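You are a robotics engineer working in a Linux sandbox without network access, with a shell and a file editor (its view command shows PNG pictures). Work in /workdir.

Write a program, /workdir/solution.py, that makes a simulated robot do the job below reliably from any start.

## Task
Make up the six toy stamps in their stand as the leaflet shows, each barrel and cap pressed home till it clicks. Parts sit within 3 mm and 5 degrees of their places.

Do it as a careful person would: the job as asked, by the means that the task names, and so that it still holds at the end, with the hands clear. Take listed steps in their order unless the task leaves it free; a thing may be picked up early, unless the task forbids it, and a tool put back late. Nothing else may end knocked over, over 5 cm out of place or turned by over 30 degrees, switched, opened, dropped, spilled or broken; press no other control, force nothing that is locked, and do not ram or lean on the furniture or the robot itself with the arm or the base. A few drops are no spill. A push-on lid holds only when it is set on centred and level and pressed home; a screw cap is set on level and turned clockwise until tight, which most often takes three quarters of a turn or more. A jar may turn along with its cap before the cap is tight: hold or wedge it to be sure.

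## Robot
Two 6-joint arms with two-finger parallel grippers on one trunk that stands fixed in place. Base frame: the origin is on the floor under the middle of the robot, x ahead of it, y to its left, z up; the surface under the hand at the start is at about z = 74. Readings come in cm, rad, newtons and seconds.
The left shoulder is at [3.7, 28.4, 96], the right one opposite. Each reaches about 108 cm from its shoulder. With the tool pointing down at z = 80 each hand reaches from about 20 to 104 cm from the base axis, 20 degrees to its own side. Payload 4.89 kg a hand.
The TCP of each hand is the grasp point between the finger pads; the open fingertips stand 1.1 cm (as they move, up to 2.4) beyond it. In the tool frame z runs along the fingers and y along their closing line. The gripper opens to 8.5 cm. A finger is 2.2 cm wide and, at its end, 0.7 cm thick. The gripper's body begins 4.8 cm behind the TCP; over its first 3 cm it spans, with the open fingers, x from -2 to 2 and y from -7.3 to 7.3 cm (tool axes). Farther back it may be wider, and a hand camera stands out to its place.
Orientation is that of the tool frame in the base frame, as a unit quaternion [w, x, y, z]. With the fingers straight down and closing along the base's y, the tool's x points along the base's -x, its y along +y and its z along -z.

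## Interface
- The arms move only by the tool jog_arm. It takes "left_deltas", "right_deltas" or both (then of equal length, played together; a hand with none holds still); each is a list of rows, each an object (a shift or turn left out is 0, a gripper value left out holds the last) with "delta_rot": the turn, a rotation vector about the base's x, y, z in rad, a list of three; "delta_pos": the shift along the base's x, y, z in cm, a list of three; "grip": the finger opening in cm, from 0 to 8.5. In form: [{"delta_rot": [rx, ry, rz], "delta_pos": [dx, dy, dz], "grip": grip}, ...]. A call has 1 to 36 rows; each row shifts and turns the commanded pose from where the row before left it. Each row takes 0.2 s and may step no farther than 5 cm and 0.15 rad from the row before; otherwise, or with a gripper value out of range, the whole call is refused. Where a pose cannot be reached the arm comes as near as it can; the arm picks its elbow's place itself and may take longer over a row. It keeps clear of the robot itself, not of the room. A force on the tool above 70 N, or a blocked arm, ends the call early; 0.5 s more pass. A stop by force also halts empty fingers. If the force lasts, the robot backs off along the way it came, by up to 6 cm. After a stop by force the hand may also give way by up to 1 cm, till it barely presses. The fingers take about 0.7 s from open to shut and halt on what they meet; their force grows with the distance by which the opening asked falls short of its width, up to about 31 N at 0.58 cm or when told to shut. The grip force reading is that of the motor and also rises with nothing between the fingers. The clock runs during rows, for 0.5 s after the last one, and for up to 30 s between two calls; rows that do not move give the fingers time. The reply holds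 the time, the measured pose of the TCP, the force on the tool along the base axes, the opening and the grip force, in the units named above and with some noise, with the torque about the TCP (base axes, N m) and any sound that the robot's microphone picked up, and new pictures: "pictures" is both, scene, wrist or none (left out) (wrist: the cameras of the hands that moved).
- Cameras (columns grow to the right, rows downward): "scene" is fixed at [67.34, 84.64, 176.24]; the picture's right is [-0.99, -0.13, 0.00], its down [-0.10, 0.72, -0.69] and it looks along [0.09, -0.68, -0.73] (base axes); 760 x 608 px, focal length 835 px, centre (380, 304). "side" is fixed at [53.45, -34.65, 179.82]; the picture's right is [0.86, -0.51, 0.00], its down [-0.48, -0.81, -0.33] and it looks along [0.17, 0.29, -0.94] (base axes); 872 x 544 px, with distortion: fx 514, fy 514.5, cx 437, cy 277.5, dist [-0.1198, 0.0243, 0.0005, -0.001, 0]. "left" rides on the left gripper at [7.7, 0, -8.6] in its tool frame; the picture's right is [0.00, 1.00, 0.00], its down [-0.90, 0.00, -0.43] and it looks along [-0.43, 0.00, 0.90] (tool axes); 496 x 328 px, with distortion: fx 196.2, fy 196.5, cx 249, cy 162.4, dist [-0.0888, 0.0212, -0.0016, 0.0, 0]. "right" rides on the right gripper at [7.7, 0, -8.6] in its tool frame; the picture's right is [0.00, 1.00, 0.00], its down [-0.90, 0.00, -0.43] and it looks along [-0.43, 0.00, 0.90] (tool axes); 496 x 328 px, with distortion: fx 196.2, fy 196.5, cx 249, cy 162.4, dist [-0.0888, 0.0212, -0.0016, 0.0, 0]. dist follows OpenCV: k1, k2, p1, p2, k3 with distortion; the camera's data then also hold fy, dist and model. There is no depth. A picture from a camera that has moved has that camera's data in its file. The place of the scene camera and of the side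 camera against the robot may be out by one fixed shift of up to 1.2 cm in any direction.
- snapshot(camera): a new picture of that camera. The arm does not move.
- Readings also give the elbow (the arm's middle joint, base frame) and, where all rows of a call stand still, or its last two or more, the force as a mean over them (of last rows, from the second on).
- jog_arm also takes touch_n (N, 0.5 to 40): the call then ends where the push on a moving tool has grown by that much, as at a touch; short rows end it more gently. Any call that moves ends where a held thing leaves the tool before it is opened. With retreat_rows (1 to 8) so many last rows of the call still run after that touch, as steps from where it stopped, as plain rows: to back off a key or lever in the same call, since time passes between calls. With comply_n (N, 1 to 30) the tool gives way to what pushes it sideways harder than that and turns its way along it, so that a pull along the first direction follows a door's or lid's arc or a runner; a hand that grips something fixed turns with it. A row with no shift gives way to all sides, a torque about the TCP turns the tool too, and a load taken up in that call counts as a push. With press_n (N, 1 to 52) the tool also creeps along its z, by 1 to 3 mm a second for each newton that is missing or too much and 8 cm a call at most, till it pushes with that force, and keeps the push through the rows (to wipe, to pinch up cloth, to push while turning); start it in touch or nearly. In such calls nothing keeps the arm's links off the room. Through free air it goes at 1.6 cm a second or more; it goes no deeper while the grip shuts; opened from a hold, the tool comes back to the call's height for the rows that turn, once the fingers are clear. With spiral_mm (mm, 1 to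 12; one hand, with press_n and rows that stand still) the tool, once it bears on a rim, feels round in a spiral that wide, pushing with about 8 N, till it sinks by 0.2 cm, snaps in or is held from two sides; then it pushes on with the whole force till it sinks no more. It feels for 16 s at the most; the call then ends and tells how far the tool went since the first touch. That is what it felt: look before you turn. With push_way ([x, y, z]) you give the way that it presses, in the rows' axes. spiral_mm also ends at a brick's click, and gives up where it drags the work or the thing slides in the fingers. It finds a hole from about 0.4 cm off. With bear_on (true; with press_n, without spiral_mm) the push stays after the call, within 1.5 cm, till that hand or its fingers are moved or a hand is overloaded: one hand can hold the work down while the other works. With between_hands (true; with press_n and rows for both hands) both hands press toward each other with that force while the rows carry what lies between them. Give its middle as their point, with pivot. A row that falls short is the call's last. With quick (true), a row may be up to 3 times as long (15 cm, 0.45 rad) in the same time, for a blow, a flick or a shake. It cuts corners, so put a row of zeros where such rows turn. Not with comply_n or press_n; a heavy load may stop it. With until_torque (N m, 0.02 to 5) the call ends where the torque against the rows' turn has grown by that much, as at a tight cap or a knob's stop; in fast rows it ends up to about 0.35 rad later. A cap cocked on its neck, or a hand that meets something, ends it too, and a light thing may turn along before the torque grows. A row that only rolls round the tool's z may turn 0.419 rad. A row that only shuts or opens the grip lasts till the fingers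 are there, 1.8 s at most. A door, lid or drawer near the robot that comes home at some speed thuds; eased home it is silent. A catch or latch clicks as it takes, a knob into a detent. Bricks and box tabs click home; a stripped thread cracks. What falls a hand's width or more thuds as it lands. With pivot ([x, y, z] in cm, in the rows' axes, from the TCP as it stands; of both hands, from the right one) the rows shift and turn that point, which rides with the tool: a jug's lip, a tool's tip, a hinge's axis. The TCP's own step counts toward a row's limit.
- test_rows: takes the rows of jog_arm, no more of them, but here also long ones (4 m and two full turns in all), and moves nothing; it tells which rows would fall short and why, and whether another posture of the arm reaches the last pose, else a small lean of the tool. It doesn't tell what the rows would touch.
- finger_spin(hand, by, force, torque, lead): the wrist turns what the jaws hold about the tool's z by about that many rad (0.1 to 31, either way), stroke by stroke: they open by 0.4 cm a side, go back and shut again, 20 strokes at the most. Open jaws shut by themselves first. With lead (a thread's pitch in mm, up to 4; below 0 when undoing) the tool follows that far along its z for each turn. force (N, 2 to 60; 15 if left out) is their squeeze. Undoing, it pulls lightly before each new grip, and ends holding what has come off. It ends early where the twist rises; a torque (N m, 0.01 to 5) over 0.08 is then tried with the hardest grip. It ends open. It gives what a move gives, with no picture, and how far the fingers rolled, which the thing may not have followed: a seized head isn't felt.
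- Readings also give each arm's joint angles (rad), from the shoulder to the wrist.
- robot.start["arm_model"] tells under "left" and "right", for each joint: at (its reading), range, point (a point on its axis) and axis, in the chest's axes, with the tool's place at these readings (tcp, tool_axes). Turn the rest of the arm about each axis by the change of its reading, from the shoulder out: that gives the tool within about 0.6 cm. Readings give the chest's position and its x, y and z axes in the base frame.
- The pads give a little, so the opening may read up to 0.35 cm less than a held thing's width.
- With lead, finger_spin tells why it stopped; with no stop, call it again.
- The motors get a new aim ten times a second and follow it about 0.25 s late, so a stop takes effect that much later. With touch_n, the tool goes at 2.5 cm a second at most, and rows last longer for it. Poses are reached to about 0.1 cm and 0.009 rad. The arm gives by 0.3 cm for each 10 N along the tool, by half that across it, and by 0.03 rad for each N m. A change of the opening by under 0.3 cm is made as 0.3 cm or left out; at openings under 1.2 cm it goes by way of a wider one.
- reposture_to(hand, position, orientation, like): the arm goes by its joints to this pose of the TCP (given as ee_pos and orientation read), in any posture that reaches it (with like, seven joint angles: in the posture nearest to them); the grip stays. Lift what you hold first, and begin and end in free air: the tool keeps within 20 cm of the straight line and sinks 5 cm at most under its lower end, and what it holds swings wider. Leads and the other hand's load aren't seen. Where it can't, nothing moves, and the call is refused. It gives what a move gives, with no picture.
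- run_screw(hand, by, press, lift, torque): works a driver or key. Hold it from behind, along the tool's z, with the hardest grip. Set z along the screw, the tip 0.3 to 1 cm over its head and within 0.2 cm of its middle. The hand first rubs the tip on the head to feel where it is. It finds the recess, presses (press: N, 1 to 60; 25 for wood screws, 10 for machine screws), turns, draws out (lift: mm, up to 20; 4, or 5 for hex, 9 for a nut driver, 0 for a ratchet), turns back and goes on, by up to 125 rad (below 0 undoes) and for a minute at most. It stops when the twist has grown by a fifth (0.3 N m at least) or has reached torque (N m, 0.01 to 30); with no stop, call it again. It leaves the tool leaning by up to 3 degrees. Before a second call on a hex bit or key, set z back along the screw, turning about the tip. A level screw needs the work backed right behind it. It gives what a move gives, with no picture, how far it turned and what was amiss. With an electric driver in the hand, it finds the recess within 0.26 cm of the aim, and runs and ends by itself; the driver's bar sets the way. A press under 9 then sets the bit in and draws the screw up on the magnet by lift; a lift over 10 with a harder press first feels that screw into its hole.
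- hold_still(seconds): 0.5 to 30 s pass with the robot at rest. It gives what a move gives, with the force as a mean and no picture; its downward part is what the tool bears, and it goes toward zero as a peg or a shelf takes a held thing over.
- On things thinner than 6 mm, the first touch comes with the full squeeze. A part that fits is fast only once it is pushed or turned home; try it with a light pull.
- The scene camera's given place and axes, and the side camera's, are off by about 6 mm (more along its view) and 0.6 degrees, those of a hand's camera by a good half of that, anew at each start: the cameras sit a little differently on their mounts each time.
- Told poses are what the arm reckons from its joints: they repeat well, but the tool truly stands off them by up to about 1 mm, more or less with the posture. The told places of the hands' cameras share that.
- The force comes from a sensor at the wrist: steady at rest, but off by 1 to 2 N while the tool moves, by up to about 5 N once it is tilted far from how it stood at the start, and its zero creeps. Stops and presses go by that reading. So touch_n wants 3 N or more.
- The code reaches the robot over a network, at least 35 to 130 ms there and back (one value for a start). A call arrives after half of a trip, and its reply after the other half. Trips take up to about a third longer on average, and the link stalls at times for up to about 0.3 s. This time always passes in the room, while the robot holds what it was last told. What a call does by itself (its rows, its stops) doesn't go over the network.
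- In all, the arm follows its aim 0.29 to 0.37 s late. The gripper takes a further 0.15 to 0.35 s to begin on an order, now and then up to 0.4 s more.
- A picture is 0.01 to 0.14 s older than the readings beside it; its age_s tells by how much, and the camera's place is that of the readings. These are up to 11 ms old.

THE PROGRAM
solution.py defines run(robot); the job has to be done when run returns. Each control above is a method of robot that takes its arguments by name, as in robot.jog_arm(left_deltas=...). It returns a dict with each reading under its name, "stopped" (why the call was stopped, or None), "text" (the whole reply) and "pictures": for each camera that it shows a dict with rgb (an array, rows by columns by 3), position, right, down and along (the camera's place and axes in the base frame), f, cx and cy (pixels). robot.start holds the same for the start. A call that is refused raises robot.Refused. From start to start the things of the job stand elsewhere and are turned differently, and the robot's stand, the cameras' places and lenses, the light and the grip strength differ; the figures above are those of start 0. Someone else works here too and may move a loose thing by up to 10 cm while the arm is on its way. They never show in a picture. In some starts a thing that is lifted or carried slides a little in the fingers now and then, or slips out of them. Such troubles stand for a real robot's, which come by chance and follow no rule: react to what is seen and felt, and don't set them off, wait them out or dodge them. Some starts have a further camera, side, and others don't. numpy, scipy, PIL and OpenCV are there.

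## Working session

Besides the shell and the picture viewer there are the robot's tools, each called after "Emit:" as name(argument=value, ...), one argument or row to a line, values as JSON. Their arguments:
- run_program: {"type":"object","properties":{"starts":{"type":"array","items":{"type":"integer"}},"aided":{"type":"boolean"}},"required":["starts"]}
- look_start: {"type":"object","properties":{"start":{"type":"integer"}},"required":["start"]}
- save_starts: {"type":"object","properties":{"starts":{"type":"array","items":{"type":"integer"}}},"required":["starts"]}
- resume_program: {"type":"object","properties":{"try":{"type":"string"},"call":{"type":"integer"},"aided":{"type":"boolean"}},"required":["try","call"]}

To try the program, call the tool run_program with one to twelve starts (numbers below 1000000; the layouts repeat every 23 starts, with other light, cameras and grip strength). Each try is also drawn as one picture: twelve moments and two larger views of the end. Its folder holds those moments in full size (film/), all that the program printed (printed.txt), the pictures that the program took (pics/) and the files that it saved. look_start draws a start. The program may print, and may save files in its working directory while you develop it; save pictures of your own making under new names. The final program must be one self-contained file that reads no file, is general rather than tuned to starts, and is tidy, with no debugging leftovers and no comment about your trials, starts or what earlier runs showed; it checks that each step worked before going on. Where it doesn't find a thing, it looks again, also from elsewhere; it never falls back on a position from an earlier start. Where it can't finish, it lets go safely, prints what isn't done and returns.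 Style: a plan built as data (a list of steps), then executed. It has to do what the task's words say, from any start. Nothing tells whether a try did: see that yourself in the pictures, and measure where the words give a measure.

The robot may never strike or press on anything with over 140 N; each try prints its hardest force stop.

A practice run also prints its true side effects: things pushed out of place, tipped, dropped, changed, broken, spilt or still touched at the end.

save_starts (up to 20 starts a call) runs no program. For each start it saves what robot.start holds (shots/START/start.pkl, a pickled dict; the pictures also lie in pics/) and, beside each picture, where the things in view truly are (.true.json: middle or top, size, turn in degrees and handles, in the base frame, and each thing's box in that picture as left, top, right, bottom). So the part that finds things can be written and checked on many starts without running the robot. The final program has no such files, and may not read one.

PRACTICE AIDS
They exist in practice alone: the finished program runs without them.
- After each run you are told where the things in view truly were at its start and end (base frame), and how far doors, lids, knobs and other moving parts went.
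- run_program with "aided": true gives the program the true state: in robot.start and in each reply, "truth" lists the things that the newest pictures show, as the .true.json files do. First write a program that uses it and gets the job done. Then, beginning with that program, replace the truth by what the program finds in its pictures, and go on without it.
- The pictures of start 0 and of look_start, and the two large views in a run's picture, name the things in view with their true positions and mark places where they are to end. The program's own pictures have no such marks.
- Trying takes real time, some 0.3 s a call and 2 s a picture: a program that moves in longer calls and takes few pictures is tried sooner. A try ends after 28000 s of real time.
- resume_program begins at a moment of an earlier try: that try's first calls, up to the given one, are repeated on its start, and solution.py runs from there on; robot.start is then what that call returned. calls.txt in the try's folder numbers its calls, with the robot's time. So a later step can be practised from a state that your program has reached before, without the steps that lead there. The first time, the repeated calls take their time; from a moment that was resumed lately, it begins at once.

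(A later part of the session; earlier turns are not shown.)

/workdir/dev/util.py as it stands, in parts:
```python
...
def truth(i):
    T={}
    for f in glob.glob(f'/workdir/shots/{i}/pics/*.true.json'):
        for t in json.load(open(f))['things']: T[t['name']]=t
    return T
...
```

View /workdir/v/a.png

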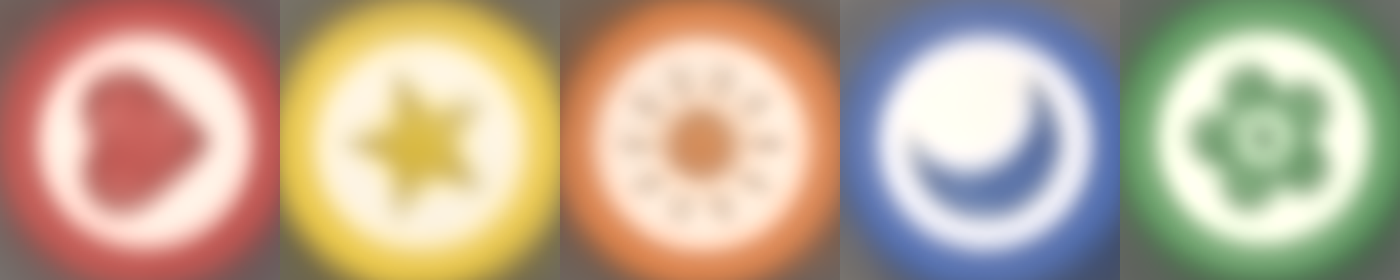

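```bash
cd /workdir; ls; ls src dev runs; cat src/a_base.py; cat src/b_view.py
```

```text
dev
pics
runs
shots
solution.py
src
start0
v
dev:
cal.pkl
collect.py
colstat.py
mini.py
rec.py
t_cal.py
t_shape.py
util.py

runs:
003_start0
004_start0
005_start1
005_start11
005_start12
005_start16
005_start18
005_start2
005_start20
005_start21
005_start22
005_start5
005_start6
005_start8

src:
a_base.py
b_view.py
c_shape.py
"""Make up six toy stamps in their stand, in the order of the leaflet.

Lengths are in cm, angles in degrees unless a name says otherwise, and poses are 4 x 4 matrices.
"""
from dataclasses import dataclass

import cv2
import numpy as np
from scipy.spatial.transform import Rotation

# ----------------------------------------------------------------------------- the job

BACK_ROW, FRONT_ROW = ("red", "orange", "yellow"), ("green", "blue", "purple")
PLAN = [(kind, colour) for row in (BACK_ROW, FRONT_ROW) for kind in ("cup", "barrel", "cap") for colour in row]

TABLE_Z, MAT_Z, STAND_Z, HOLE_Z = 74.0, 74.6, 77.3, 76.7
MAT_HALF = np.array([15.5, 35.0])
STAND_HALF = np.array([6.2, 9.5])
HOLE_PITCH, HOLE_RADIUS = 6.2, 1.85
HOLES = {colour: np.array([x * HOLE_PITCH / 2, (1 - i) * HOLE_PITCH])
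         for x, row in ((1, BACK_ROW), (-1, FRONT_ROW)) for i, colour in enumerate(row)}
HUES = {"red": 1, "orange": 23, "yellow": 46, "green": 129, "blue": 221, "purple": 268}
WOOD_HUE = 32


class Trouble(Exception):
    """A step did not work; the message says what was seen or felt."""


# ----------------------------------------------------------------------------- geometry

X, Y, Z = np.eye(3)


def norm(v):
    return np.linalg.norm(v, axis=-1)


def unit(v):
    return v / np.maximum(norm(v), 1e-9)[..., None]


def dot(a, b):
    return np.sum(a * b, axis=-1)


def angle(a, b):
    return np.degrees(np.arccos(np.clip(dot(unit(a), unit(b)), -1, 1)))


def ramp(value, low, high):
    return np.clip((value - low) / (high - low), 0, 1)


def frame(x, y, z, origin):
    """Poses from their axes and origins, which may be stacked."""
    top = np.stack(np.broadcast_arrays(x, y, z, origin), axis=-1)
    return np.concatenate([top, np.broadcast_to([0, 0, 0, 1.0], top.shape[:-2] + (1, 4))], axis=-2)


def shift(vector):
    return frame(X, Y, Z, np.asarray(vector, float))


def turn(axis, degrees):
    r = Rotation.from_rotvec(np.multiply.outer(np.radians(degrees), axis)).as_matrix()
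    return frame(r[..., 0], r[..., 1], r[..., 2], np.zeros(3))


def nudge(pose, change):
    """The pose shifted by change[:3] and turned about its own origin by the rotation vector change[3:]."""
    moved = pose.copy()
    moved[:3, :3] = cv2.Rodrigues(np.radians(change[3:]))[0] @ pose[:3, :3]
    moved[:3, 3] += change[:3]
    return moved


def swing(pose, axis):
    """The pose turned about its origin, by the shortest way, till its z lies along the axis."""
    return nudge(pose, np.r_[0, 0, 0, unit(np.cross(pose[:3, 2], axis)) * angle(pose[:3, 2], axis)])


def inv(pose):
    return np.linalg.inv(pose)


def carry(pose, points):
    return points @ np.swapaxes(pose[..., :3, :3], -1, -2) + pose[..., None, :3, 3]


def heading(vector):
    return np.degrees(np.arctan2(vector[..., 1], vector[..., 0]))


def wrap(degrees, period=360):
    return (degrees + period / 2) % period - period / 2


def box_distance(points, half):
    """Signed distance from a box about the origin."""
    excess = np.abs(points) - half
    return norm(np.maximum(excess, 0)) + np.minimum(excess.max(-1), 0)


def circle(count):
    a = (np.arange(count) + 0.5) * 2 * np.pi / count
    return np.stack([np.cos(a), np.sin(a), 0 * a], axis=1)


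# ----------------------------------------------------------------------------- pictures

class View:
    """One picture of a hand's camera, balanced so that the mat is a grey of brightness 1."""

    def __init__(self, picture, tool, mount, mat, last_grey):
        self.tool, self.pose = tool, tool @ mount
        self.lens = np.array([[picture["f"], 0, picture["cx"]],
                              [0, picture.get("fy", picture["f"]), picture["cy"]], [0, 0, 1]])
        self.dist = np.array(picture.get("dist", np.zeros(5)), float)
        self.rgb = cv2.GaussianBlur(picture["rgb"].astype(np.float32), (0, 0), 0.6)
        self.grey = self.mat_grey(mat, last_grey)
        self.rgb /= self.grey
        red, green, blue = cv2.split(self.rgb)
        self.tones = cv2.merge([red - green, (red + green) / 2 - blue, 0.3 * green])
        self.hue, self.sat, self.value = cv2.split(cv2.cvtColor(self.rgb, cv2.COLOR_RGB2HSV))
        self.maps = {}

    def mat_grey(self, mat, last_grey):
        """The commonest colour among the cooler pixels where the mat lies."""
        rows, columns = self.rgb.shape[:2]
        pixels = np.mgrid[0:columns:4, 0:rows:4].reshape(2, -1).T
        spots = carry(inv(mat), self.on_level(pixels, MAT_Z))[:, :2]
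        u, v = pixels[self.open_to(pixels) & (box_distance(spots, MAT_HALF) < 0)].T
        if len(u) < 300:
            return last_grey
        logs = np.log(self.rgb[v, u] + 1)
        coolness = logs[:, 2] - logs[:, 0]
        low, high = np.percentile(coolness, [55, 88])
        centre = np.median(logs[(coolness >= low) & (coolness <= high)], axis=0)
        for _ in range(6):
            off = logs - centre
            weight = np.exp(-(off.mean(1) / 0.3) ** 2 - off.var(1) / 0.05 ** 2) + 1e-9
            centre = weight @ logs / weight.sum()
        return np.exp(centre).astype(np.float32)

    def likeness(self, name):
        """How much each pixel looks like the named paint, or wood, white or bright."""
        if name not in self.maps:
            if name == "bright":
                found = self.value
            elif name == "white":
                found = ramp(self.rgb.min(2), 1.0, 1.35) * ramp(self.sat, 0.3, 0.15)
            elif name == "wood":
                found = ramp(np.abs(self.hue - WOOD_HUE), 14, 8) * ramp(self.sat, 0.15, 0.3) * ramp(self.sat, 0.7, 0.55)
            else:
                off = np.abs(wrap(self.hue - HUES[name]))
                found = ramp(self.sat * self.value, 0.08, 0.2) * ramp(self.sat, 0.15, 0.3)
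                if name in ("orange", "yellow"):
                    apart = (self.hue - WOOD_HUE) * np.sign(HUES[name] - WOOD_HUE)
                    found *= ramp(off, 14, 9) * ramp(apart / 8 + (self.sat - 0.45) / 0.25, 0.6, 1.1)
                else:
                    found *= ramp(off, 13, 8) if name == "red" else ramp(off, 26, 16)
            self.maps[name] = found.astype(np.float32)
        return self.maps[name]

    def pixels(self, points):
        """Pixels of points given in the camera's frame; those far outside the picture are pushed off it."""
        x, y = np.moveaxis(points[..., :2] / np.maximum(points[..., 2:], 1e-3), -1, 0)
        r = np.minimum(x * x + y * y, 4)
        k1, k2, p1, p2, k3 = self.dist
        gain = 1 + r * (k1 + r * (k2 + r * k3))
        cross = np.clip(x * y, -4, 4)
        u = x * gain + 2 * p1 * cross + p2 * (r + 2 * np.minimum(x * x, 4))
        v = y * gain + 2 * p2 * cross + p1 * (r + 2 * np.minimum(y * y, 4))
        return np.clip(np.stack([u, v], axis=-1), -9, 9) * self.lens.diagonal()[:2] + self.lens[:2, 2]

    def project(self, points):
        return self.pixels((points - self.pose[:3, 3]) @ self.pose[:3, :3])

    def rays(self, pixels):
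        """Directions, in the camera's frame, through the pixels."""
        flat = cv2.undistortPointsIter(np.reshape(pixels, (-1, 1, 2)).astype(float), self.lens, self.dist,
                                       None, None, (cv2.TERM_CRITERIA_COUNT, 15, 0))[:, 0]
        return unit(np.c_[flat, np.ones(len(flat))])

    def on_level(self, pixels, z):
        rays = self.rays(pixels) @ self.pose[:3, :3].T
        return self.pose[:3, 3] + rays * (z - self.pose[2, 3]) / np.minimum(rays[:, 2:], -1e-3)

    @staticmethod
    def read(image, pixels):
        """Values of the image at a grid of pixels, and zero outside it."""
        pixels = np.asarray(pixels, np.float32)
        return cv2.remap(image, pixels[..., 0], pixels[..., 1], cv2.INTER_LINEAR)

    def open_to(self, pixels):
        """Which pixels lie in the picture and clear of the wide open fingers and their linkage."""
        u, v = np.moveaxis(pixels, -1, 0)
        rows, columns = self.rgb.shape[:2]
        aside, below = np.abs(u - self.lens[0, 2]) / self.lens[0, 0], (v - self.lens[1, 2]) / self.lens[1, 1]
        fingers = (aside > 0.3) & (below > 0.08 + 0.6 * np.maximum(aside - 0.55, 0)) | (below > 0.52)
        return (u > 3) & (u < columns - 4) & (v > 3) & (v < rows - 4) & ~fingers


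def find_edges(view, pixels, normals, gates, reach):
    """Search each normal for the edge where the gate's likeness falls; gives offsets and weights."""
    steps = np.arange(-reach - 2, reach + 2.1, 0.5)
    line = pixels[:, None] + normals[:, None] * steps[:, None]
    tones = view.read(view.tones, line)
    likeness = np.zeros(line.shape[:2])
    for name in set(gates):
        likeness[gates == name] = view.read(view.likeness(name), line[gates == name])
    slope = norm(tones[:, 5:-3] - tones[:, 3:-5])
    fall = np.clip(likeness[:, :-8] - likeness[:, 8:], 0, 1)
    offsets = steps[4:-4]
    peak = (slope[:, 1:-1] >= slope[:, :-2]) & (slope[:, 1:-1] >= slope[:, 2:])
    merit = (slope * fall * np.exp(-0.5 * (offsets / reach) ** 2))[:, 1:-1] * peak
    rows, best = np.arange(len(pixels)), merit.argmax(1) + 1
    before, top, after = (slope[rows, best + i] for i in (-1, 0, 1))
    between = np.clip((after - before) / np.maximum(4 * top - 2 * before - 2 * after, 1e-6), -1, 1)
    weights = ramp(fall[rows, best], 0.15, 0.6) * ramp(top, 0.02, 0.12) * (merit.max(1) > 0)
    return offsets[best] + 0.5 * between, weights


def align(views, edges_of, placing, spread, reaches):
    """Fit parameters so that a model's edges lie on the pictures' edges.

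    placing(x, view) gives the model's pose in that camera's frame, edges_of(view, that pose) its edge points,
    their normals in the picture and their gates. Each parameter is drawn to zero as its spread says.
    Gives the parameters and the share of the edge points that found their edge.
    """
    x, share = np.zeros(len(spread)), 0.0
    for reach in reaches:
        slopes, errors, weights = [], [], []
        for view in views:
            pose = placing(x, view)
            points, normals, gates = edges_of(view, pose)
            if len(points):
                pixels = view.pixels(carry(pose, points))
                offsets, found = find_edges(view, pixels, normals, gates, reach)
                slopes.append(np.stack([dot(view.pixels(carry(placing(x + d, view), points)) - pixels, normals)
                                        for d in 0.01 * np.eye(len(x))], axis=1) / 0.01)
                errors.append(offsets)
                weights.append(found)
        if not errors:
            return x, 0.0
        slopes, errors, weights = np.concatenate(slopes), np.concatenate(errors), np.concatenate(weights)
        step, prior = np.zeros(len(x)), np.diag(1 / np.square(spread))
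        for scale in np.array([1, 0.5, 0.25, 0.2]) * reach:
            trust = weights / (1 + ((errors - slopes @ step) / scale) ** 2) ** 2
            step = np.linalg.solve(slopes.T * trust @ slopes + prior, slopes.T * trust @ errors - prior @ x)
        x = x + step
        share = np.mean((np.abs(errors - slopes @ step) < 0.9) & (weights > 0.2))
    return x, share


def edge_normals(view, pose, points, tangents):
    """Pixels of model points and the picture's normals to their tangents."""
    pixels = view.pixels(carry(pose, points))
    along = unit(view.pixels(carry(pose, points + 0.01 * tangents)) - pixels)
    return pixels, along[:, ::-1] * [1, -1]
```

```bash
cd /workdir; cat src/c_shape.py; cat dev/util.py; cat dev/collect.py; cat dev/rec.py
```

```text
# ----------------------------------------------------------------------------- the shapes of the parts

NOTHING, PAINT, SHADED, WHITE, PRINT = range(5)


class Shape:
    """A solid of revolution about z. Its profile lists (radius, z, surface up to the next point)."""

    def __init__(self, profile):
        self.r, self.z, self.surface = np.array(profile, float).T
        self.radius, self.half = self.r.max(), self.z.max()

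    def cast(self, eye, rays):
        """The surface that each ray from the eye meets first."""
        r0, z0, dr, dz = self.r[:-1], self.z[:-1], np.diff(self.r), np.diff(self.z)
        flat = dz == 0
        slope = dr / np.where(flat, 1, dz)
        across, rise = rays[:, :2], rays[:, 2:]
        at_eye = r0 + slope * (eye[2] - z0)
        a = dot(across, across)[:, None] - (slope * rise) ** 2
        b = (across @ eye[:2])[:, None] - at_eye * slope * rise
        c = eye[:2] @ eye[:2] - at_eye ** 2
        with np.errstate(invalid="ignore", divide="ignore"):
            t = np.where(flat, (z0 - eye[2]) / rise, (-b - np.sign(dz) * np.sqrt(b * b - a * c)) / a)
            radius = np.hypot(eye[0] + t * across[:, :1], eye[1] + t * across[:, 1:])
            part = np.where(flat, (radius - r0) / dr, (eye[2] + t * rise - z0) / dz)
        t = np.where((part >= 0) & (part <= 1) & (t > 0), t, np.inf)
        return np.where(np.isfinite(t.min(1)), self.surface[t.argmin(1)], NOTHING).astype(int)

    def surfaces_at(self, view, pose, pixels):
        """The surface seen at each pixel, with the solid at this pose in the camera's frame."""
        return self.cast(inv(pose)[:3, 3], view.rays(pixels) @ pose[:3, :3])

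    def edges(self, view, pose, colour):
        """Points where one surface is seen to end against another, their normals and their gates."""
        eye, ring = inv(pose)[:3, 3], circle(56)
        points = [ring * r + Z * z for r, z in zip(self.r, self.z) if r > 0]
        tangents = [np.cross(Z, ring)] * len(points)
        for r0, z0, dr, dz in zip(self.r, self.z, np.diff(self.r), np.diff(self.z)):
            cosine = (r0 + dr / dz * (eye[2] - z0)) / norm(eye[:2]) if dz > 0.3 else 1
            for side in (-1, 1) if abs(cosine) < 1 else ():
                out = turn(Z, heading(eye) + side * np.degrees(np.arccos(cosine)))[:3, 0]
                part = np.arange(0.1, dz - 0.05, 0.15)[:, None] / dz
                points.append(out * (r0 + part * dr) + Z * (z0 + part * dz))
                tangents.append(np.tile(out * dr + Z * dz, (len(part), 1)))
        points = np.concatenate(points)
        pixels, normals = edge_normals(view, pose, points, np.concatenate(tangents))
        behind, ahead = (self.surfaces_at(view, pose, pixels + side * normals) for side in (-0.15, 0.15))
        rank = np.array([0, 4, 3, 2, 1])
        flip = rank[ahead] > rank[behind]
        inner, outer = np.where(flip, ahead, behind), np.where(flip, behind, ahead)
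        gates = np.where(inner == WHITE, "white", np.where(outer == SHADED, "bright", colour))
        keep = (inner != outer) & (inner != SHADED) & (inner != PRINT)
        return points[keep], np.where(flip[:, None], -normals, normals)[keep], gates[keep]


def cup(ro=1.7, ri=1.35, h=0.9, c=0.04):
    return Shape([(0, -h, PAINT), (ro - c, -h, PAINT), (ro, -h + c, PAINT), (ro, h - c, PAINT), (ro - c, h, PAINT), (ri, h, SHADED), (ri, -0.65, PRINT), (0, -0.65, 0)])


def cap(ro=1.55, rl=1.13, h=0.7, c=0.08):
    return Shape([(0, 0.3, PRINT), (1.2, 0.3, SHADED), (1.2, -h, PAINT), (ro, -h, PAINT), (ro, h - c, PAINT), (ro - c, h, PAINT), (rl, h, PRINT), (0, h, 0)])


def barrel(rd=1.3, zd=-2.25, z1=-1.15, r1=1.65, z2=1.45, r2=1.48, rs=1.17, zs=2.25, c=0.1, c2=0.1):
    return Shape([(0, zd, PRINT), (1.08, zd, WHITE), (rd - c, zd, WHITE), (rd, zd + c, WHITE), (rd, z1, PAINT), (r1, z1, PAINT), (r2, z2, PAINT), (rs, z2, PAINT), (rs, zs - c2, PAINT), (rs - c2, zs, PAINT), (0, zs, 0)])


SHAPES = {"cup": cup(), "cap": cap(), "barrel": barrel()}


def fit_part(views, kind, colour, pose, spread, reaches=(5, 3, 2, 2), axes=np.eye(4)):
    """Refine a part's pose; spread says how far it may shift along and turn about the given axes."""
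    local = inv(axes) @ pose
    x, share = align(views, lambda view, at: SHAPES[kind].edges(view, at, colour),
                     lambda x, view: inv(view.pose) @ axes @ nudge(local, x), spread, reaches)
    return axes @ nudge(local, x), share


import numpy as np, cv2, json, pickle, glob
from PIL import Image
def K(p): return np.array([[p['f'],0,p['cx']],[0,p.get('fy',p['f']),p['cy']],[0,0,1.]])
def D(p): return np.array(p.get('dist',[0,0,0,0,0]),float)
def Rc(p): return np.array([p['right'],p['down'],p['along']],float)
def rays(p,uv):
    uv=np.array(uv,float).reshape(-1,1,2)
    n=cv2.undistortPointsIter(uv,K(p),D(p),None,None,(3,30,1e-9)).reshape(-1,2)
    return np.c_[n,np.ones(len(n))]@Rc(p)
def onz(p,uv,z):
    d=rays(p,uv); o=np.array(p['position']); return o+d*((z-o[2])/d[:,2:3])
def proj(p,X):
    c=(np.array(X,float).reshape(-1,3)-p['position'])@Rc(p).T
    return cv2.projectPoints(c,np.zeros(3),np.zeros(3),K(p),D(p))[0].reshape(-1,2)
def tri(obs):
    A=np.zeros((3,3));b=np.zeros(3)
    for p,uv in obs:
        d=rays(p,uv)[0];d/=np.linalg.norm(d);M=np.eye(3)-np.outer(d,d);A+=M;b+=M@p['position']
    return np.linalg.solve(A,b)
def load(png):
    p=json.load(open(png[:-4]+'.json')); p={k:(np.array(v) if isinstance(v,list) else v) for k,v in p.items()}
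    p['rgb']=np.array(Image.open(png).convert('RGB')); return p
def start(i): return pickle.load(open(f'/workdir/shots/{i}/start.pkl','rb'))
def truth(i):
    T={}
    for f in glob.glob(f'/workdir/shots/{i}/pics/*.true.json'):
        for t in json.load(open(f))['things']: T[t['name']]=t
    return T
def sheet(ims,cols,path,scale=1):
    ims=[Image.fromarray(m) if isinstance(m,np.ndarray) else m for m in ims]
    if scale!=1: ims=[m.resize((int(m.width*scale),int(m.height*scale)),Image.LANCZOS) for m in ims]
    w=max(m.width for m in ims);h=max(m.height for m in ims)
    W=Image.new('RGB',(w*cols,h*((len(ims)+cols-1)//cols)))
    for i,m in enumerate(ims): W.paste(m,(w*(i%cols),h*(i//cols)))
    W.save(path)
def plane(p,o,ex,ey,w,h,s):
    u,v=np.meshgrid(np.arange(w)/s,np.arange(h)/s)
    X=np.array(o)+u[...,None]*np.array(ex)+v[...,None]*np.array(ey)
    c=(X-p['position'])@Rc(p).T; z=np.maximum(c[...,2],1e-3); x=c[...,0]/z;y=c[...,1]/z;r=x*x+y*y;d=D(p)
    k=1+d[0]*r+d[1]*r*r
    U=(x*k+2*d[2]*x*y+d[3]*(r+2*x*x))*p['f']+p['cx'];V=(y*k+2*d[3]*x*y+d[2]*(r+2*y*y))*p.get('fy',p['f'])+p['cy']
    return cv2.remap(p['rgb'],U.astype('f4'),V.astype('f4'),cv2.INTER_CUBIC)
def log(run):
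    out=[]
    with open(f'/workdir/runs/{run}/log.pkl','rb') as f:
        while True:
            try: out.append(pickle.load(f))
            except EOFError: return out
from scipy.spatial.transform import Rotation as Rot
COLL=[1,2,5,6,8,11,12,16,18,20,21,22]
def tool(r,h):
    q=r[h+'_orientation'];T=np.eye(4);T[:3,:3]=Rot.from_quat([*q[1:],q[0]]).as_matrix();T[:3,3]=r[h+'_ee_pos'];return T
def shots(run):
    return [(h,r,p) for n,k,r in log(run)[1:] for h,p in (r.get('pictures') or {}).items() if h in('left','right')]
import numpy as np
from scipy.spatial.transform import Rotation as Rot
DOWN=np.diag([-1.,1,-1])
def Rz(a): return Rot.from_rotvec([0,0,np.radians(a)]).as_matrix()
def Ry(a): return Rot.from_rotvec([0,np.radians(a),0]).as_matrix()
def ori(yaw=0,pitch=0): return Rz(yaw)@Ry(-pitch)@DOWN
def kin(h,p,M):
    side=1 if h=='left' else -1
    z=M[:,2]; w=p-24.2*z-[6,42*side,96]; psi=np.arctan2(w[1],w[0])+side*np.arcsin(13.4/np.hypot(*w[:2]))
    el=np.array([-np.sin(psi),np.cos(psi),0]); a=np.cross(z,el);a/=np.linalg.norm(a)
    return np.linalg.norm(w-10*a+side*13.4*el),np.arctan2(a@M[:,1],-a@M[:,0])
def run(robot):
    cur={h:(np.array(robot.start[h+'_ee_pos']),0,0) for h in ('left','right')}; last=[robot.start]
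    rng=np.random.default_rng(int(robot.start['left_ee_pos'][0]*100))
    def go(h,p,yaw=0,pitch=0,grip=8.5,pic='wrist'):
        p=np.array(p,float); p0,y0,t0=cur[h]; q=last[0][h+'_orientation']; M=Rot.from_quat([*q[1:],q[0]]).as_matrix(); P=np.array(last[0][h+'_ee_pos'])
        n=int(max(np.linalg.norm(p-p0)/4,(abs(yaw-y0)+abs(pitch-t0))/7.5,3))+1; rows=[]
        for s in np.arange(1,n+1)/n:
            Q=p0+s*(p-p0);N=ori(y0+s*(yaw-y0),t0+s*(pitch-t0))
            rows.append({'delta_pos':list(Q-P),'delta_rot':list(Rot.from_matrix(N@M.T).as_rotvec()),'grip':grip});P,M=Q,N
        rows.append({'grip':grip})
        while len(rows)>36: robot.jog_arm(**{h+'_deltas':rows[:30]}); rows=rows[30:]
        last[0]=robot.jog_arm(**{h+'_deltas':rows},pictures=pic); cur[h]=(p,yaw,pitch)
        if last[0]['stopped']: print(last[0]['stopped'])
    T=robot.start['truth']; T=T['things'] if isinstance(T,dict) else T
    c=np.array([t['centre'] for t in T if 'barrel' not in t['name']]); S=np.array([(c[:,0].min()+c[:,0].max())/2,c[:,1].max()-31,77.3])
    go('right',[52,-42,100],pic='none')
    for h,s in (('left',1),('right',-1)):
        for y in (44,24,2): go(h,[68,s*y,97])
        for yaw,pitch,d in [(0,0,21),(75,0,21),(-75,0,21),(0,25,24)]:
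            M=ori(yaw,pitch); p=S-M@(np.array([7.7,0,-8.6])+np.array([-.43,0,.9])*d)
            while kin(h,p,M)[0]>80: p=p-[.9,-s*.4,0]
            go(h,p,yaw,pitch)
        k=0
        for t in sorted(T,key=lambda t:-t['tilt']%94*100+rng.random()):
            C=np.array(t['centre'])
            if (C[1]-S[1])*s<0 or k>=5: continue
            for _ in range(30):
                yaw=rng.uniform(-50,50)-s*20;pitch=rng.choice([0,0,15,30]);p=C+[0,0,8.5+pitch/15]
                if kin(h,p,ori(yaw,pitch))[0]<80 and C[1]>S[1]-42:
                    go(h,p,yaw,pitch,grip=5.0);k+=1;break
        go(h,[52,42*s,100],pic='none')

# ---- development recorder ----
import pickle as _pk
class _Rec:
    def __init__(s, robot):
        s.r = robot; s.Refused = robot.Refused; s.start = robot.start
        s.f = open('log.pkl', 'wb'); s.put('start', {}, robot.start); s.n = 0
    def put(s, name, kw, r):
        _pk.dump((name, kw, r), s.f); s.f.flush()
    def __getattr__(s, name):
        def call(**kw):
            r = getattr(s.r, name)(**kw); s.n += 1; s.put(name, kw, r); return r
        return call
_run = run
def run(robot):
    _run(_Rec(robot))
```

```bash
cd /workdir; cat dev/t_cal.py; cat dev/t_shape.py; cat dev/mini.py
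```

```text
import sys; sys.path.insert(0,'dev')
from util import *
exec(open('src/a_base.py').read()+open('src/b_view.py').read())
def grid(x0,x1,y0,y1,s):
    return np.stack(np.meshgrid(np.arange(x0,x1,s),np.arange(y0,y1,s),indexing='ij'),-1)
def coarse(views):
    g=grid(55,110,-45,40,.25); P=np.dstack([g,np.full(g.shape[:2],STAND_Z)]); tot=0;cnt=0
    for v in views:
        px=v.project(P); ok=v.open_to(px); tot=tot+ok*(2*v.read(v.likeness('wood'),px)-1); cnt=cnt+ok
    m=(tot/np.maximum(cnt,1)).astype('f4'); k=grid(-11,11.1,-14,14.1,.25); d=box_distance(k,STAND_HALF)
    ker=(d<0)/np.sum(d<0)-((d>1)&(d<4))/np.sum((d>1)&(d<4))
    sc=cv2.filter2D(m,-1,ker.astype('f4'),borderType=cv2.BORDER_CONSTANT); i=np.unravel_index(sc.argmax(),sc.shape)
    return g[i],sc.max()
def stand_edges(view,pose,half=None,only=None):
    half=STAND_HALF if half is None else half
    P=[];T=[];O=[]
    for o,h,l in ((X,half[0],half[1]),(-X,half[0],half[1]),(Y,half[1],half[0]),(-Y,half[1],half[0])):
        t=np.cross(Z,o)
        if (inv(pose)[:3,3]@o)>h-.3: continue
        for s in np.arange(-l+1.3,l-1.2,.3): P.append(o*h+t*s);T.append(t);O.append(o)
    P,T,O=[np.reshape(a,(-1,3)) for a in (P,T,O)]
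    px,n=edge_normals(view,pose,P,T); n*=np.sign(dot(n,view.pixels(carry(pose,P+.01*O))-px))[:,None]
    ok=view.open_to(px)
    return P[ok],n[ok],np.array(['wood']*ok.sum())
if __name__=='__main__':
  out={}
  for i in COLL:
    S=shots(f'005_start{i}')
    for h in ('left','right'):
        V=[View(p,tool(r,h),np.eye(4)) for hh,r,p in S if hh==h]
        c,sc=coarse(V[1:3]); S0=shift([*c,STAND_Z]); o=''
        for mode in ('cam','tool'):
            if mode=='tool':
                M=inv(V[3].tool)@V[3].told
                for v in V: v.told=v.tool@M
            def placing(x,v): return inv(v.told@nudge(np.eye(4),x[:6]))@nudge(S0,[*x[6:8],0,0,0,x[8]])@np.diag([1+x[9]/100,1+x[10]/100,1,1])
            x,sh=align(V[2:7],stand_edges,placing,[.5,.5,.5,1,1,1,2,2,5,1e-3 if len(sys.argv)>1 else 3,1e-3 if len(sys.argv)>1 else 3],[10,8,5,3,2,2])
            rs=[]
            for v in V[2:7]:
                T=placing(x,v);P,n,g=stand_edges(v,T)
                if len(P)<5: continue
                e,w=find_edges(v,v.pixels(carry(T,P)),n,g,2); rs.append(np.sqrt(np.median(e[w>.3]**2)))
            if mode=='cam': o+=f'{np.round(x[:6],2)} {np.round(c+x[6:8],2)} {x[8]:.2f} '; out[i,h]=(x[:6],c+x[6:8])
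            o+=f'{mode} {np.mean(rs):.2f} '+(f'{np.round(c+x[6:8],2)} {x[8]:.2f}' if mode=='tool' else '')
        print(i,h[0],f'{sc:.2f}',o)
  pickle.dump(out,open('dev/cal.pkl','wb'))
import sys; sys.path.insert(0,'dev')
from util import *
exec(open('src/a_base.py').read()+open('src/b_view.py').read()+open('src/c_shape.py').read())
from scipy.optimize import least_squares
MOUNT=frame(Y,unit(np.array([-.903,0,-.43])),unit(np.array([-.43,0,.903])),np.array([7.7,0,-8.6]))
MAT0=shift([80,-3,MAT_Z])
def grid(x0,x1,y0,y1,s):
    return np.stack(np.meshgrid(np.arange(x0,x1,s),np.arange(y0,y1,s),indexing='ij'),-1)
src=open('dev/t_cal.py').read(); exec(src[src.index('def coarse'):src.index("if __name__")])
def calibrated(i):
    S=shots(f'005_start{i}'); out={}
    for h in ('left','right'):
        V=[View(p,tool(r,h),MOUNT,MAT0,np.full(3,100,'f4')) for hh,r,p in S if hh==h]
        c,sc=coarse(V[1:3]); S0=shift([*c,STAND_Z])
        def placing(x,v): return inv(v.tool@MOUNT@nudge(np.eye(4),x[:6]))@nudge(S0,[*x[6:8],0,0,0,x[8]])
        x,sh=align(V[2:7],stand_edges,placing,[.5,.5,.5,1,1,1,2,2,5],[10,8,5,3,2,2])
        for v in V: v.pose=v.tool@MOUNT@nudge(np.eye(4),x[:6])
        out[h]=V; out[h+'_stand']=nudge(S0,[*x[6:8],0,0,0,x[8]])
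    return out
if __name__=='__main__':
  obs={'cup':[],'cap':[],'barrel':[]}; holes=[]; ims=[]; lab={}
  for i in COLL:
    C=calibrated(i); T=truth(i)
    for h in ('left','right'):
      for v in C[h][3:6]:
        for col,xy in HOLES.items():
            P=C[h+'_stand']@shift([*xy,0]); ring=circle(40)
            def ed(view,pose):
                px,n=edge_normals(view,pose,ring*HOLE_RADIUS,np.cross(Z,ring)); n*=-np.sign(dot(n,px-px.mean(0)))[:,None]; return ring*HOLE_RADIUS,n,np.array(['bright']*40)
            if v.open_to(v.project(carry(P,ring*2.2))).all():
                x,sh=align([v],ed,lambda x,view:inv(view.pose)@P@shift([x[0],x[1],0])@np.diag([1+x[2],1+x[2],1,1]),[1,1,1],[3,2,2]); holes.append([*xy,x[0],x[1],HOLE_RADIUS*(1+x[2]),sh])
      for n,t in T.items():
        col,kind=n.split()[0],n.split()[-1]; c=np.array(t['centre'])
        if t['tilt'] not in (0,94) or c[2]<75.25 or(kind=='barrel' and c[2]<76.15): continue
        V=[v for v in C[h][3:] if norm(v.pose[:3,3]-c)<24 and v.open_to(v.project(c+circle(8)*3)).all() and angle(v.pose[:3,2],c-v.pose[:3,3])<40]
        for v in V:
            if kind=='barrel':
                best=max((fit_part([v],kind,col,shift(c)@turn(Z,a)@turn(Y,94),[.5,.5,1e-3,1e-3,1e-3,40],(6,4,2,2)) for a in range(0,360,45)),key=lambda r:r[1])
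            else: best=fit_part([v],kind,col,shift(c),[.5,.5,1e-3,1e-3,1e-3,1e-3])
            if best[1]>.5: obs[kind].append((v,col,best[0],best[1],best[0][:3,3]-c))
            if kind=='cap':
                g=grid(-1.4,1.4,-1.4,1.4,.02); P=shift(best[0][:3,3])@turn(Z,t['yaw']); im=v.read(v.rgb,v.project(carry(P,np.dstack([-g[...,0],-g[...,1],np.full(g.shape[:2],.7)]))))
                lab.setdefault(col,[]).append(im/np.percentile(im,95))
  h=np.array(holes); h=h[h[:,5]>.5]
  for xy in HOLES.values():
      m=(h[:,:2]==xy).all(1); print(xy,m.sum(),np.median(h[m,2:],0).round(3))
  sheet([(np.mean(a,0).clip(0,1)*255).astype('u1') for a in lab.values()],5,'v/a.png',2)
  import inspect
  for kind,f in (('cup',cup),('cap',cap),('barrel',barrel)):
    O=obs[kind]; print(kind,len(O),'share',np.percentile([o[3] for o in O],[5,50]).round(2),'err',np.mean([o[4] for o in O],0).round(3),np.std([o[4] for o in O],0).round(3))
    names=list(inspect.signature(f).parameters); p=np.array(f.__defaults__); O=O[::max(1,len(O)//70)]
    for it in range(3):
        SHAPES[kind]=sh=f(*p); J=[];E=[];W=[]
        for v,col,P,_,_ in O:
            P,_=fit_part([v],kind,col,P,[.5,.5,1e-3,1e-3,1e-3,40 if kind=='barrel' else 1e-3],(2,2)); at=inv(v.pose)@P
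            pts,n,g=sh.edges(v,at,col); px=v.pixels(carry(at,pts)); e,w=find_edges(v,px,n,g,2)
            r=norm(pts[:,:2]); A=np.c_[sh.r,sh.z]; q=np.c_[r,pts[:,2]]; d=np.diff(A,axis=0); s=np.clip(dot(q[:,None]-A[:-1],d)/dot(d,d),0,1); k=norm(A[:-1]+s[...,None]*d-q[:,None]).argmin(1); s=s[np.arange(len(k)),k][:,None]; cols=[]
            for dp in np.eye(len(p))*.01:
                s2=f(*(p+dp)); B=np.c_[s2.r,s2.z]; q2=B[k]*(1-s)+B[k+1]*s; p2=np.c_[pts[:,:2]/r[:,None]*q2[:,:1],q2[:,1]]
                cols.append(dot(v.pixels(carry(at,p2))-px,n)/.01)
            J.append(np.array(cols).T);E.append(e);W.append(w)
        J,E,W=map(np.concatenate,(J,E,W)); W=W/(1+(E/.5)**2)**2; p=p+np.linalg.solve(J.T*W@J+np.eye(len(p))*300,J.T*W@E)
    print(dict(zip(names,p.round(3).tolist())),'res',np.median(np.abs(E[W>.1])).round(3))
import numpy as np, pickle
from scipy.spatial.transform import Rotation as Rot
DOWN=np.diag([-1.,1,-1])
def Rz(a): return Rot.from_rotvec([0,0,np.radians(a)]).as_matrix()
def Ry(a): return Rot.from_rotvec([0,np.radians(a),0]).as_matrix()
def ori(yaw=0,pitch=0): return Rz(yaw)@Ry(-pitch)@DOWN
class R:
    def __init__(s,robot): s.r=robot; s.last=robot.start; s.n=0
    def pose(s,h):
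        q=s.last[h+'_orientation']; return np.array(s.last[h+'_ee_pos']),Rot.from_quat([*q[1:],q[0]]).as_matrix()
    def rows(s,h,p,M,grip=None,step=4.,rs=.14):
        p0,M0=s.pose(h); d=np.array(p)-p0; w=Rot.from_matrix(M@M0.T).as_rotvec()
        n=max(1,int(np.ceil(max(np.linalg.norm(d)/step,np.linalg.norm(w)/rs))))
        r={'delta_pos':list(d/n),'delta_rot':list(w/n)}
        if grip is not None: r['grip']=grip
        return [r]*n
    def go(s,h,p,M,grip=None,step=4.,say=True,**k):
        s.last=s.r.jog_arm(**{h+'_deltas':s.rows(h,p,M,grip,step)},**k)
        q,N=s.pose(h)
        if say: print('go',h,np.round(p,2),'err',np.round(q-p,2),np.round(np.degrees(Rot.from_matrix(N@M.T).as_rotvec()),2),s.last['stopped'],'t',s.last['clock'],'F',s.last[h+'_ft_force'],'w',s.last[h+'_gripper_width'],s.last[h+'_joint angles'])
        return s.last
    def jog(s,h,rows,**k):
        s.last=s.r.jog_arm(**{h+'_deltas':rows},**k); return s.last
    def snap(s,c):
        r=s.r.snapshot(camera=c); return r['pictures'][c]
```

View /workdir/start0/pics/000_side.png

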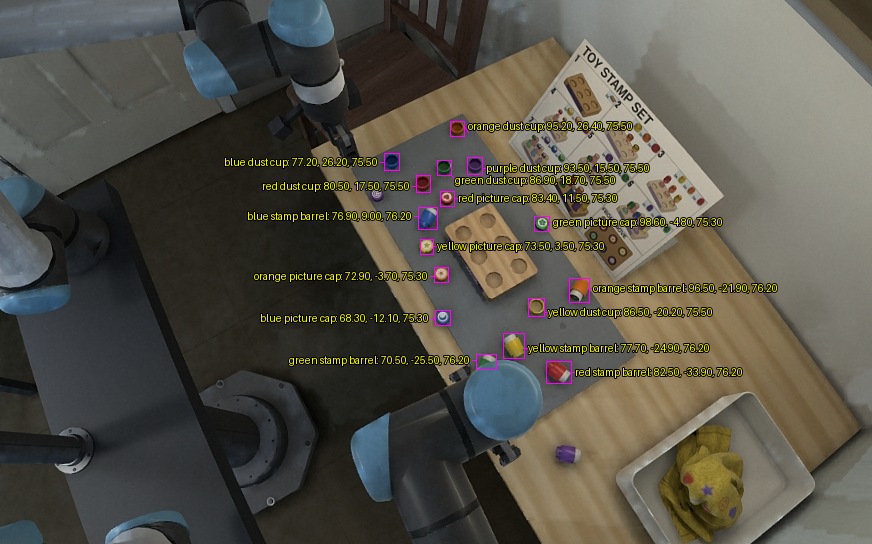

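```bash
cd /workdir; python -c "
import sys; sys.path.insert(0,'dev')
from util import *
for n,t in truth(0).items(): print(n,t['centre'],t['yaw'],t['tilt'],{k:v for k,v in t.items() if k not in('name','centre','yaw','tilt')})
"; ls runs/005_start1 runs/005_start1/pics | head -40; ls v
```

```text
red dust cup [80.5, 17.5, 75.5] -146.0 0 {'size': [3.4, 3.4, 1.8], 'foot_top_z': [74.6, 76.4], 'box': [235, 180, 251, 197]}
orange dust cup [95.2, 26.4, 75.5] 127.0 0 {'size': [3.4, 3.4, 1.8], 'foot_top_z': [74.6, 76.4], 'box': [272, 229, 287, 244]}
yellow dust cup [86.5, -20.2, 75.5] 95.0 0 {'size': [3.4, 3.4, 1.8], 'foot_top_z': [74.6, 76.4], 'box': [82, 200, 100, 215]}
green dust cup [86.9, 18.7, 75.5] -96.0 0 {'size': [3.4, 3.4, 1.8], 'foot_top_z': [74.6, 76.4], 'box': [242, 204, 256, 219]}
blue dust cup [77.2, 26.2, 75.5] -40.0 0 {'size': [3.4, 3.4, 1.8], 'foot_top_z': [74.6, 76.4], 'box': [276, 167, 293, 184]}
purple dust cup [93.5, 15.5, 75.5] -123.0 0 {'size': [3.4, 3.4, 1.8], 'foot_top_z': [74.6, 76.4], 'box': [229, 225, 243, 239]}
red stamp barrel [82.5, -33.9, 76.2] 109.0 94 {'size': [3.3, 3.3, 4.5], 'foot_top_z': [74.4, 78.0], 'box': [17, 187, 44, 203]}
red picture cap [83.4, 11.5, 75.3] 122.0 0 {'size': [3.1, 3.1, 1.4], 'foot_top_z': [74.6, 76.0], 'box': [210, 191, 224, 206]}
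orange stamp barrel [96.5, -21.9, 76.2] 24.0 94 {'size': [3.3, 3.3, 4.5], 'foot_top_z': [74.4, 78.0], 'box': [86, 229, 107, 248]}
orange picture cap [72.9, -3.7, 75.3] -116.0 0 {'size': [3.1, 3.1, 1.4], 'foot_top_z': [74.6, 76.0], 'box': [133, 148, 150, 164]}
yellow stamp barrel [77.7, -24.9, 76.2] -87.0 94 {'size': [3.3, 3.3, 4.5], 'foot_top_z': [74.4, 78.0], 'box': [42, 170, 70, 185]}
yellow picture cap [73.5, 3.5, 75.3] 110.0 0 {'size': [3.1, 3.1, 1.4], 'foot_top_z': [74.6, 76.0], 'box': [167, 151, 184, 167]}
green stamp barrel [70.5, -25.5, 76.2] -141.0 94 {'size': [3.3, 3.3, 4.5], 'foot_top_z': [74.4, 78.0], 'box': [24, 136, 54, 160]}
green picture cap [98.6, -4.8, 75.3] -180.0 0 {'size': [3.1, 3.1, 1.4], 'foot_top_z': [74.6, 76.0]}
blue stamp barrel [76.9, 9.0, 76.2] -147.0 94 {'size': [3.3, 3.3, 4.5], 'foot_top_z': [74.4, 78.0], 'box': [191, 164, 213, 188]}
blue picture cap [68.3, -12.1, 75.3] 44.0 0 {'size': [3.1, 3.1, 1.4], 'foot_top_z': [74.6, 76.0], 'box': [88, 128, 106, 143]}
runs/005_start1:
calls.txt
film
film.png
log.pkl
pics
printed.txt
solution.py

runs/005_start1/pics:
000_left.json
000_left.png
000_right.json
000_right.png
000_scene.json
000_scene.png
000_side.json
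000_side.png
002_left.json
002_left.png
003_left.json
003_left.png
005_left.json
005_left.png
006_left.json
006_left.png
007_left.json
007_left.png
009_left.json
009_left.png
011_left.json
011_left.png
012_left.json
012_left.png
014_left.json
014_left.png
015_left.json
015_left.png
016_left.json
016_left.png
a.png
b.png
c.png
```

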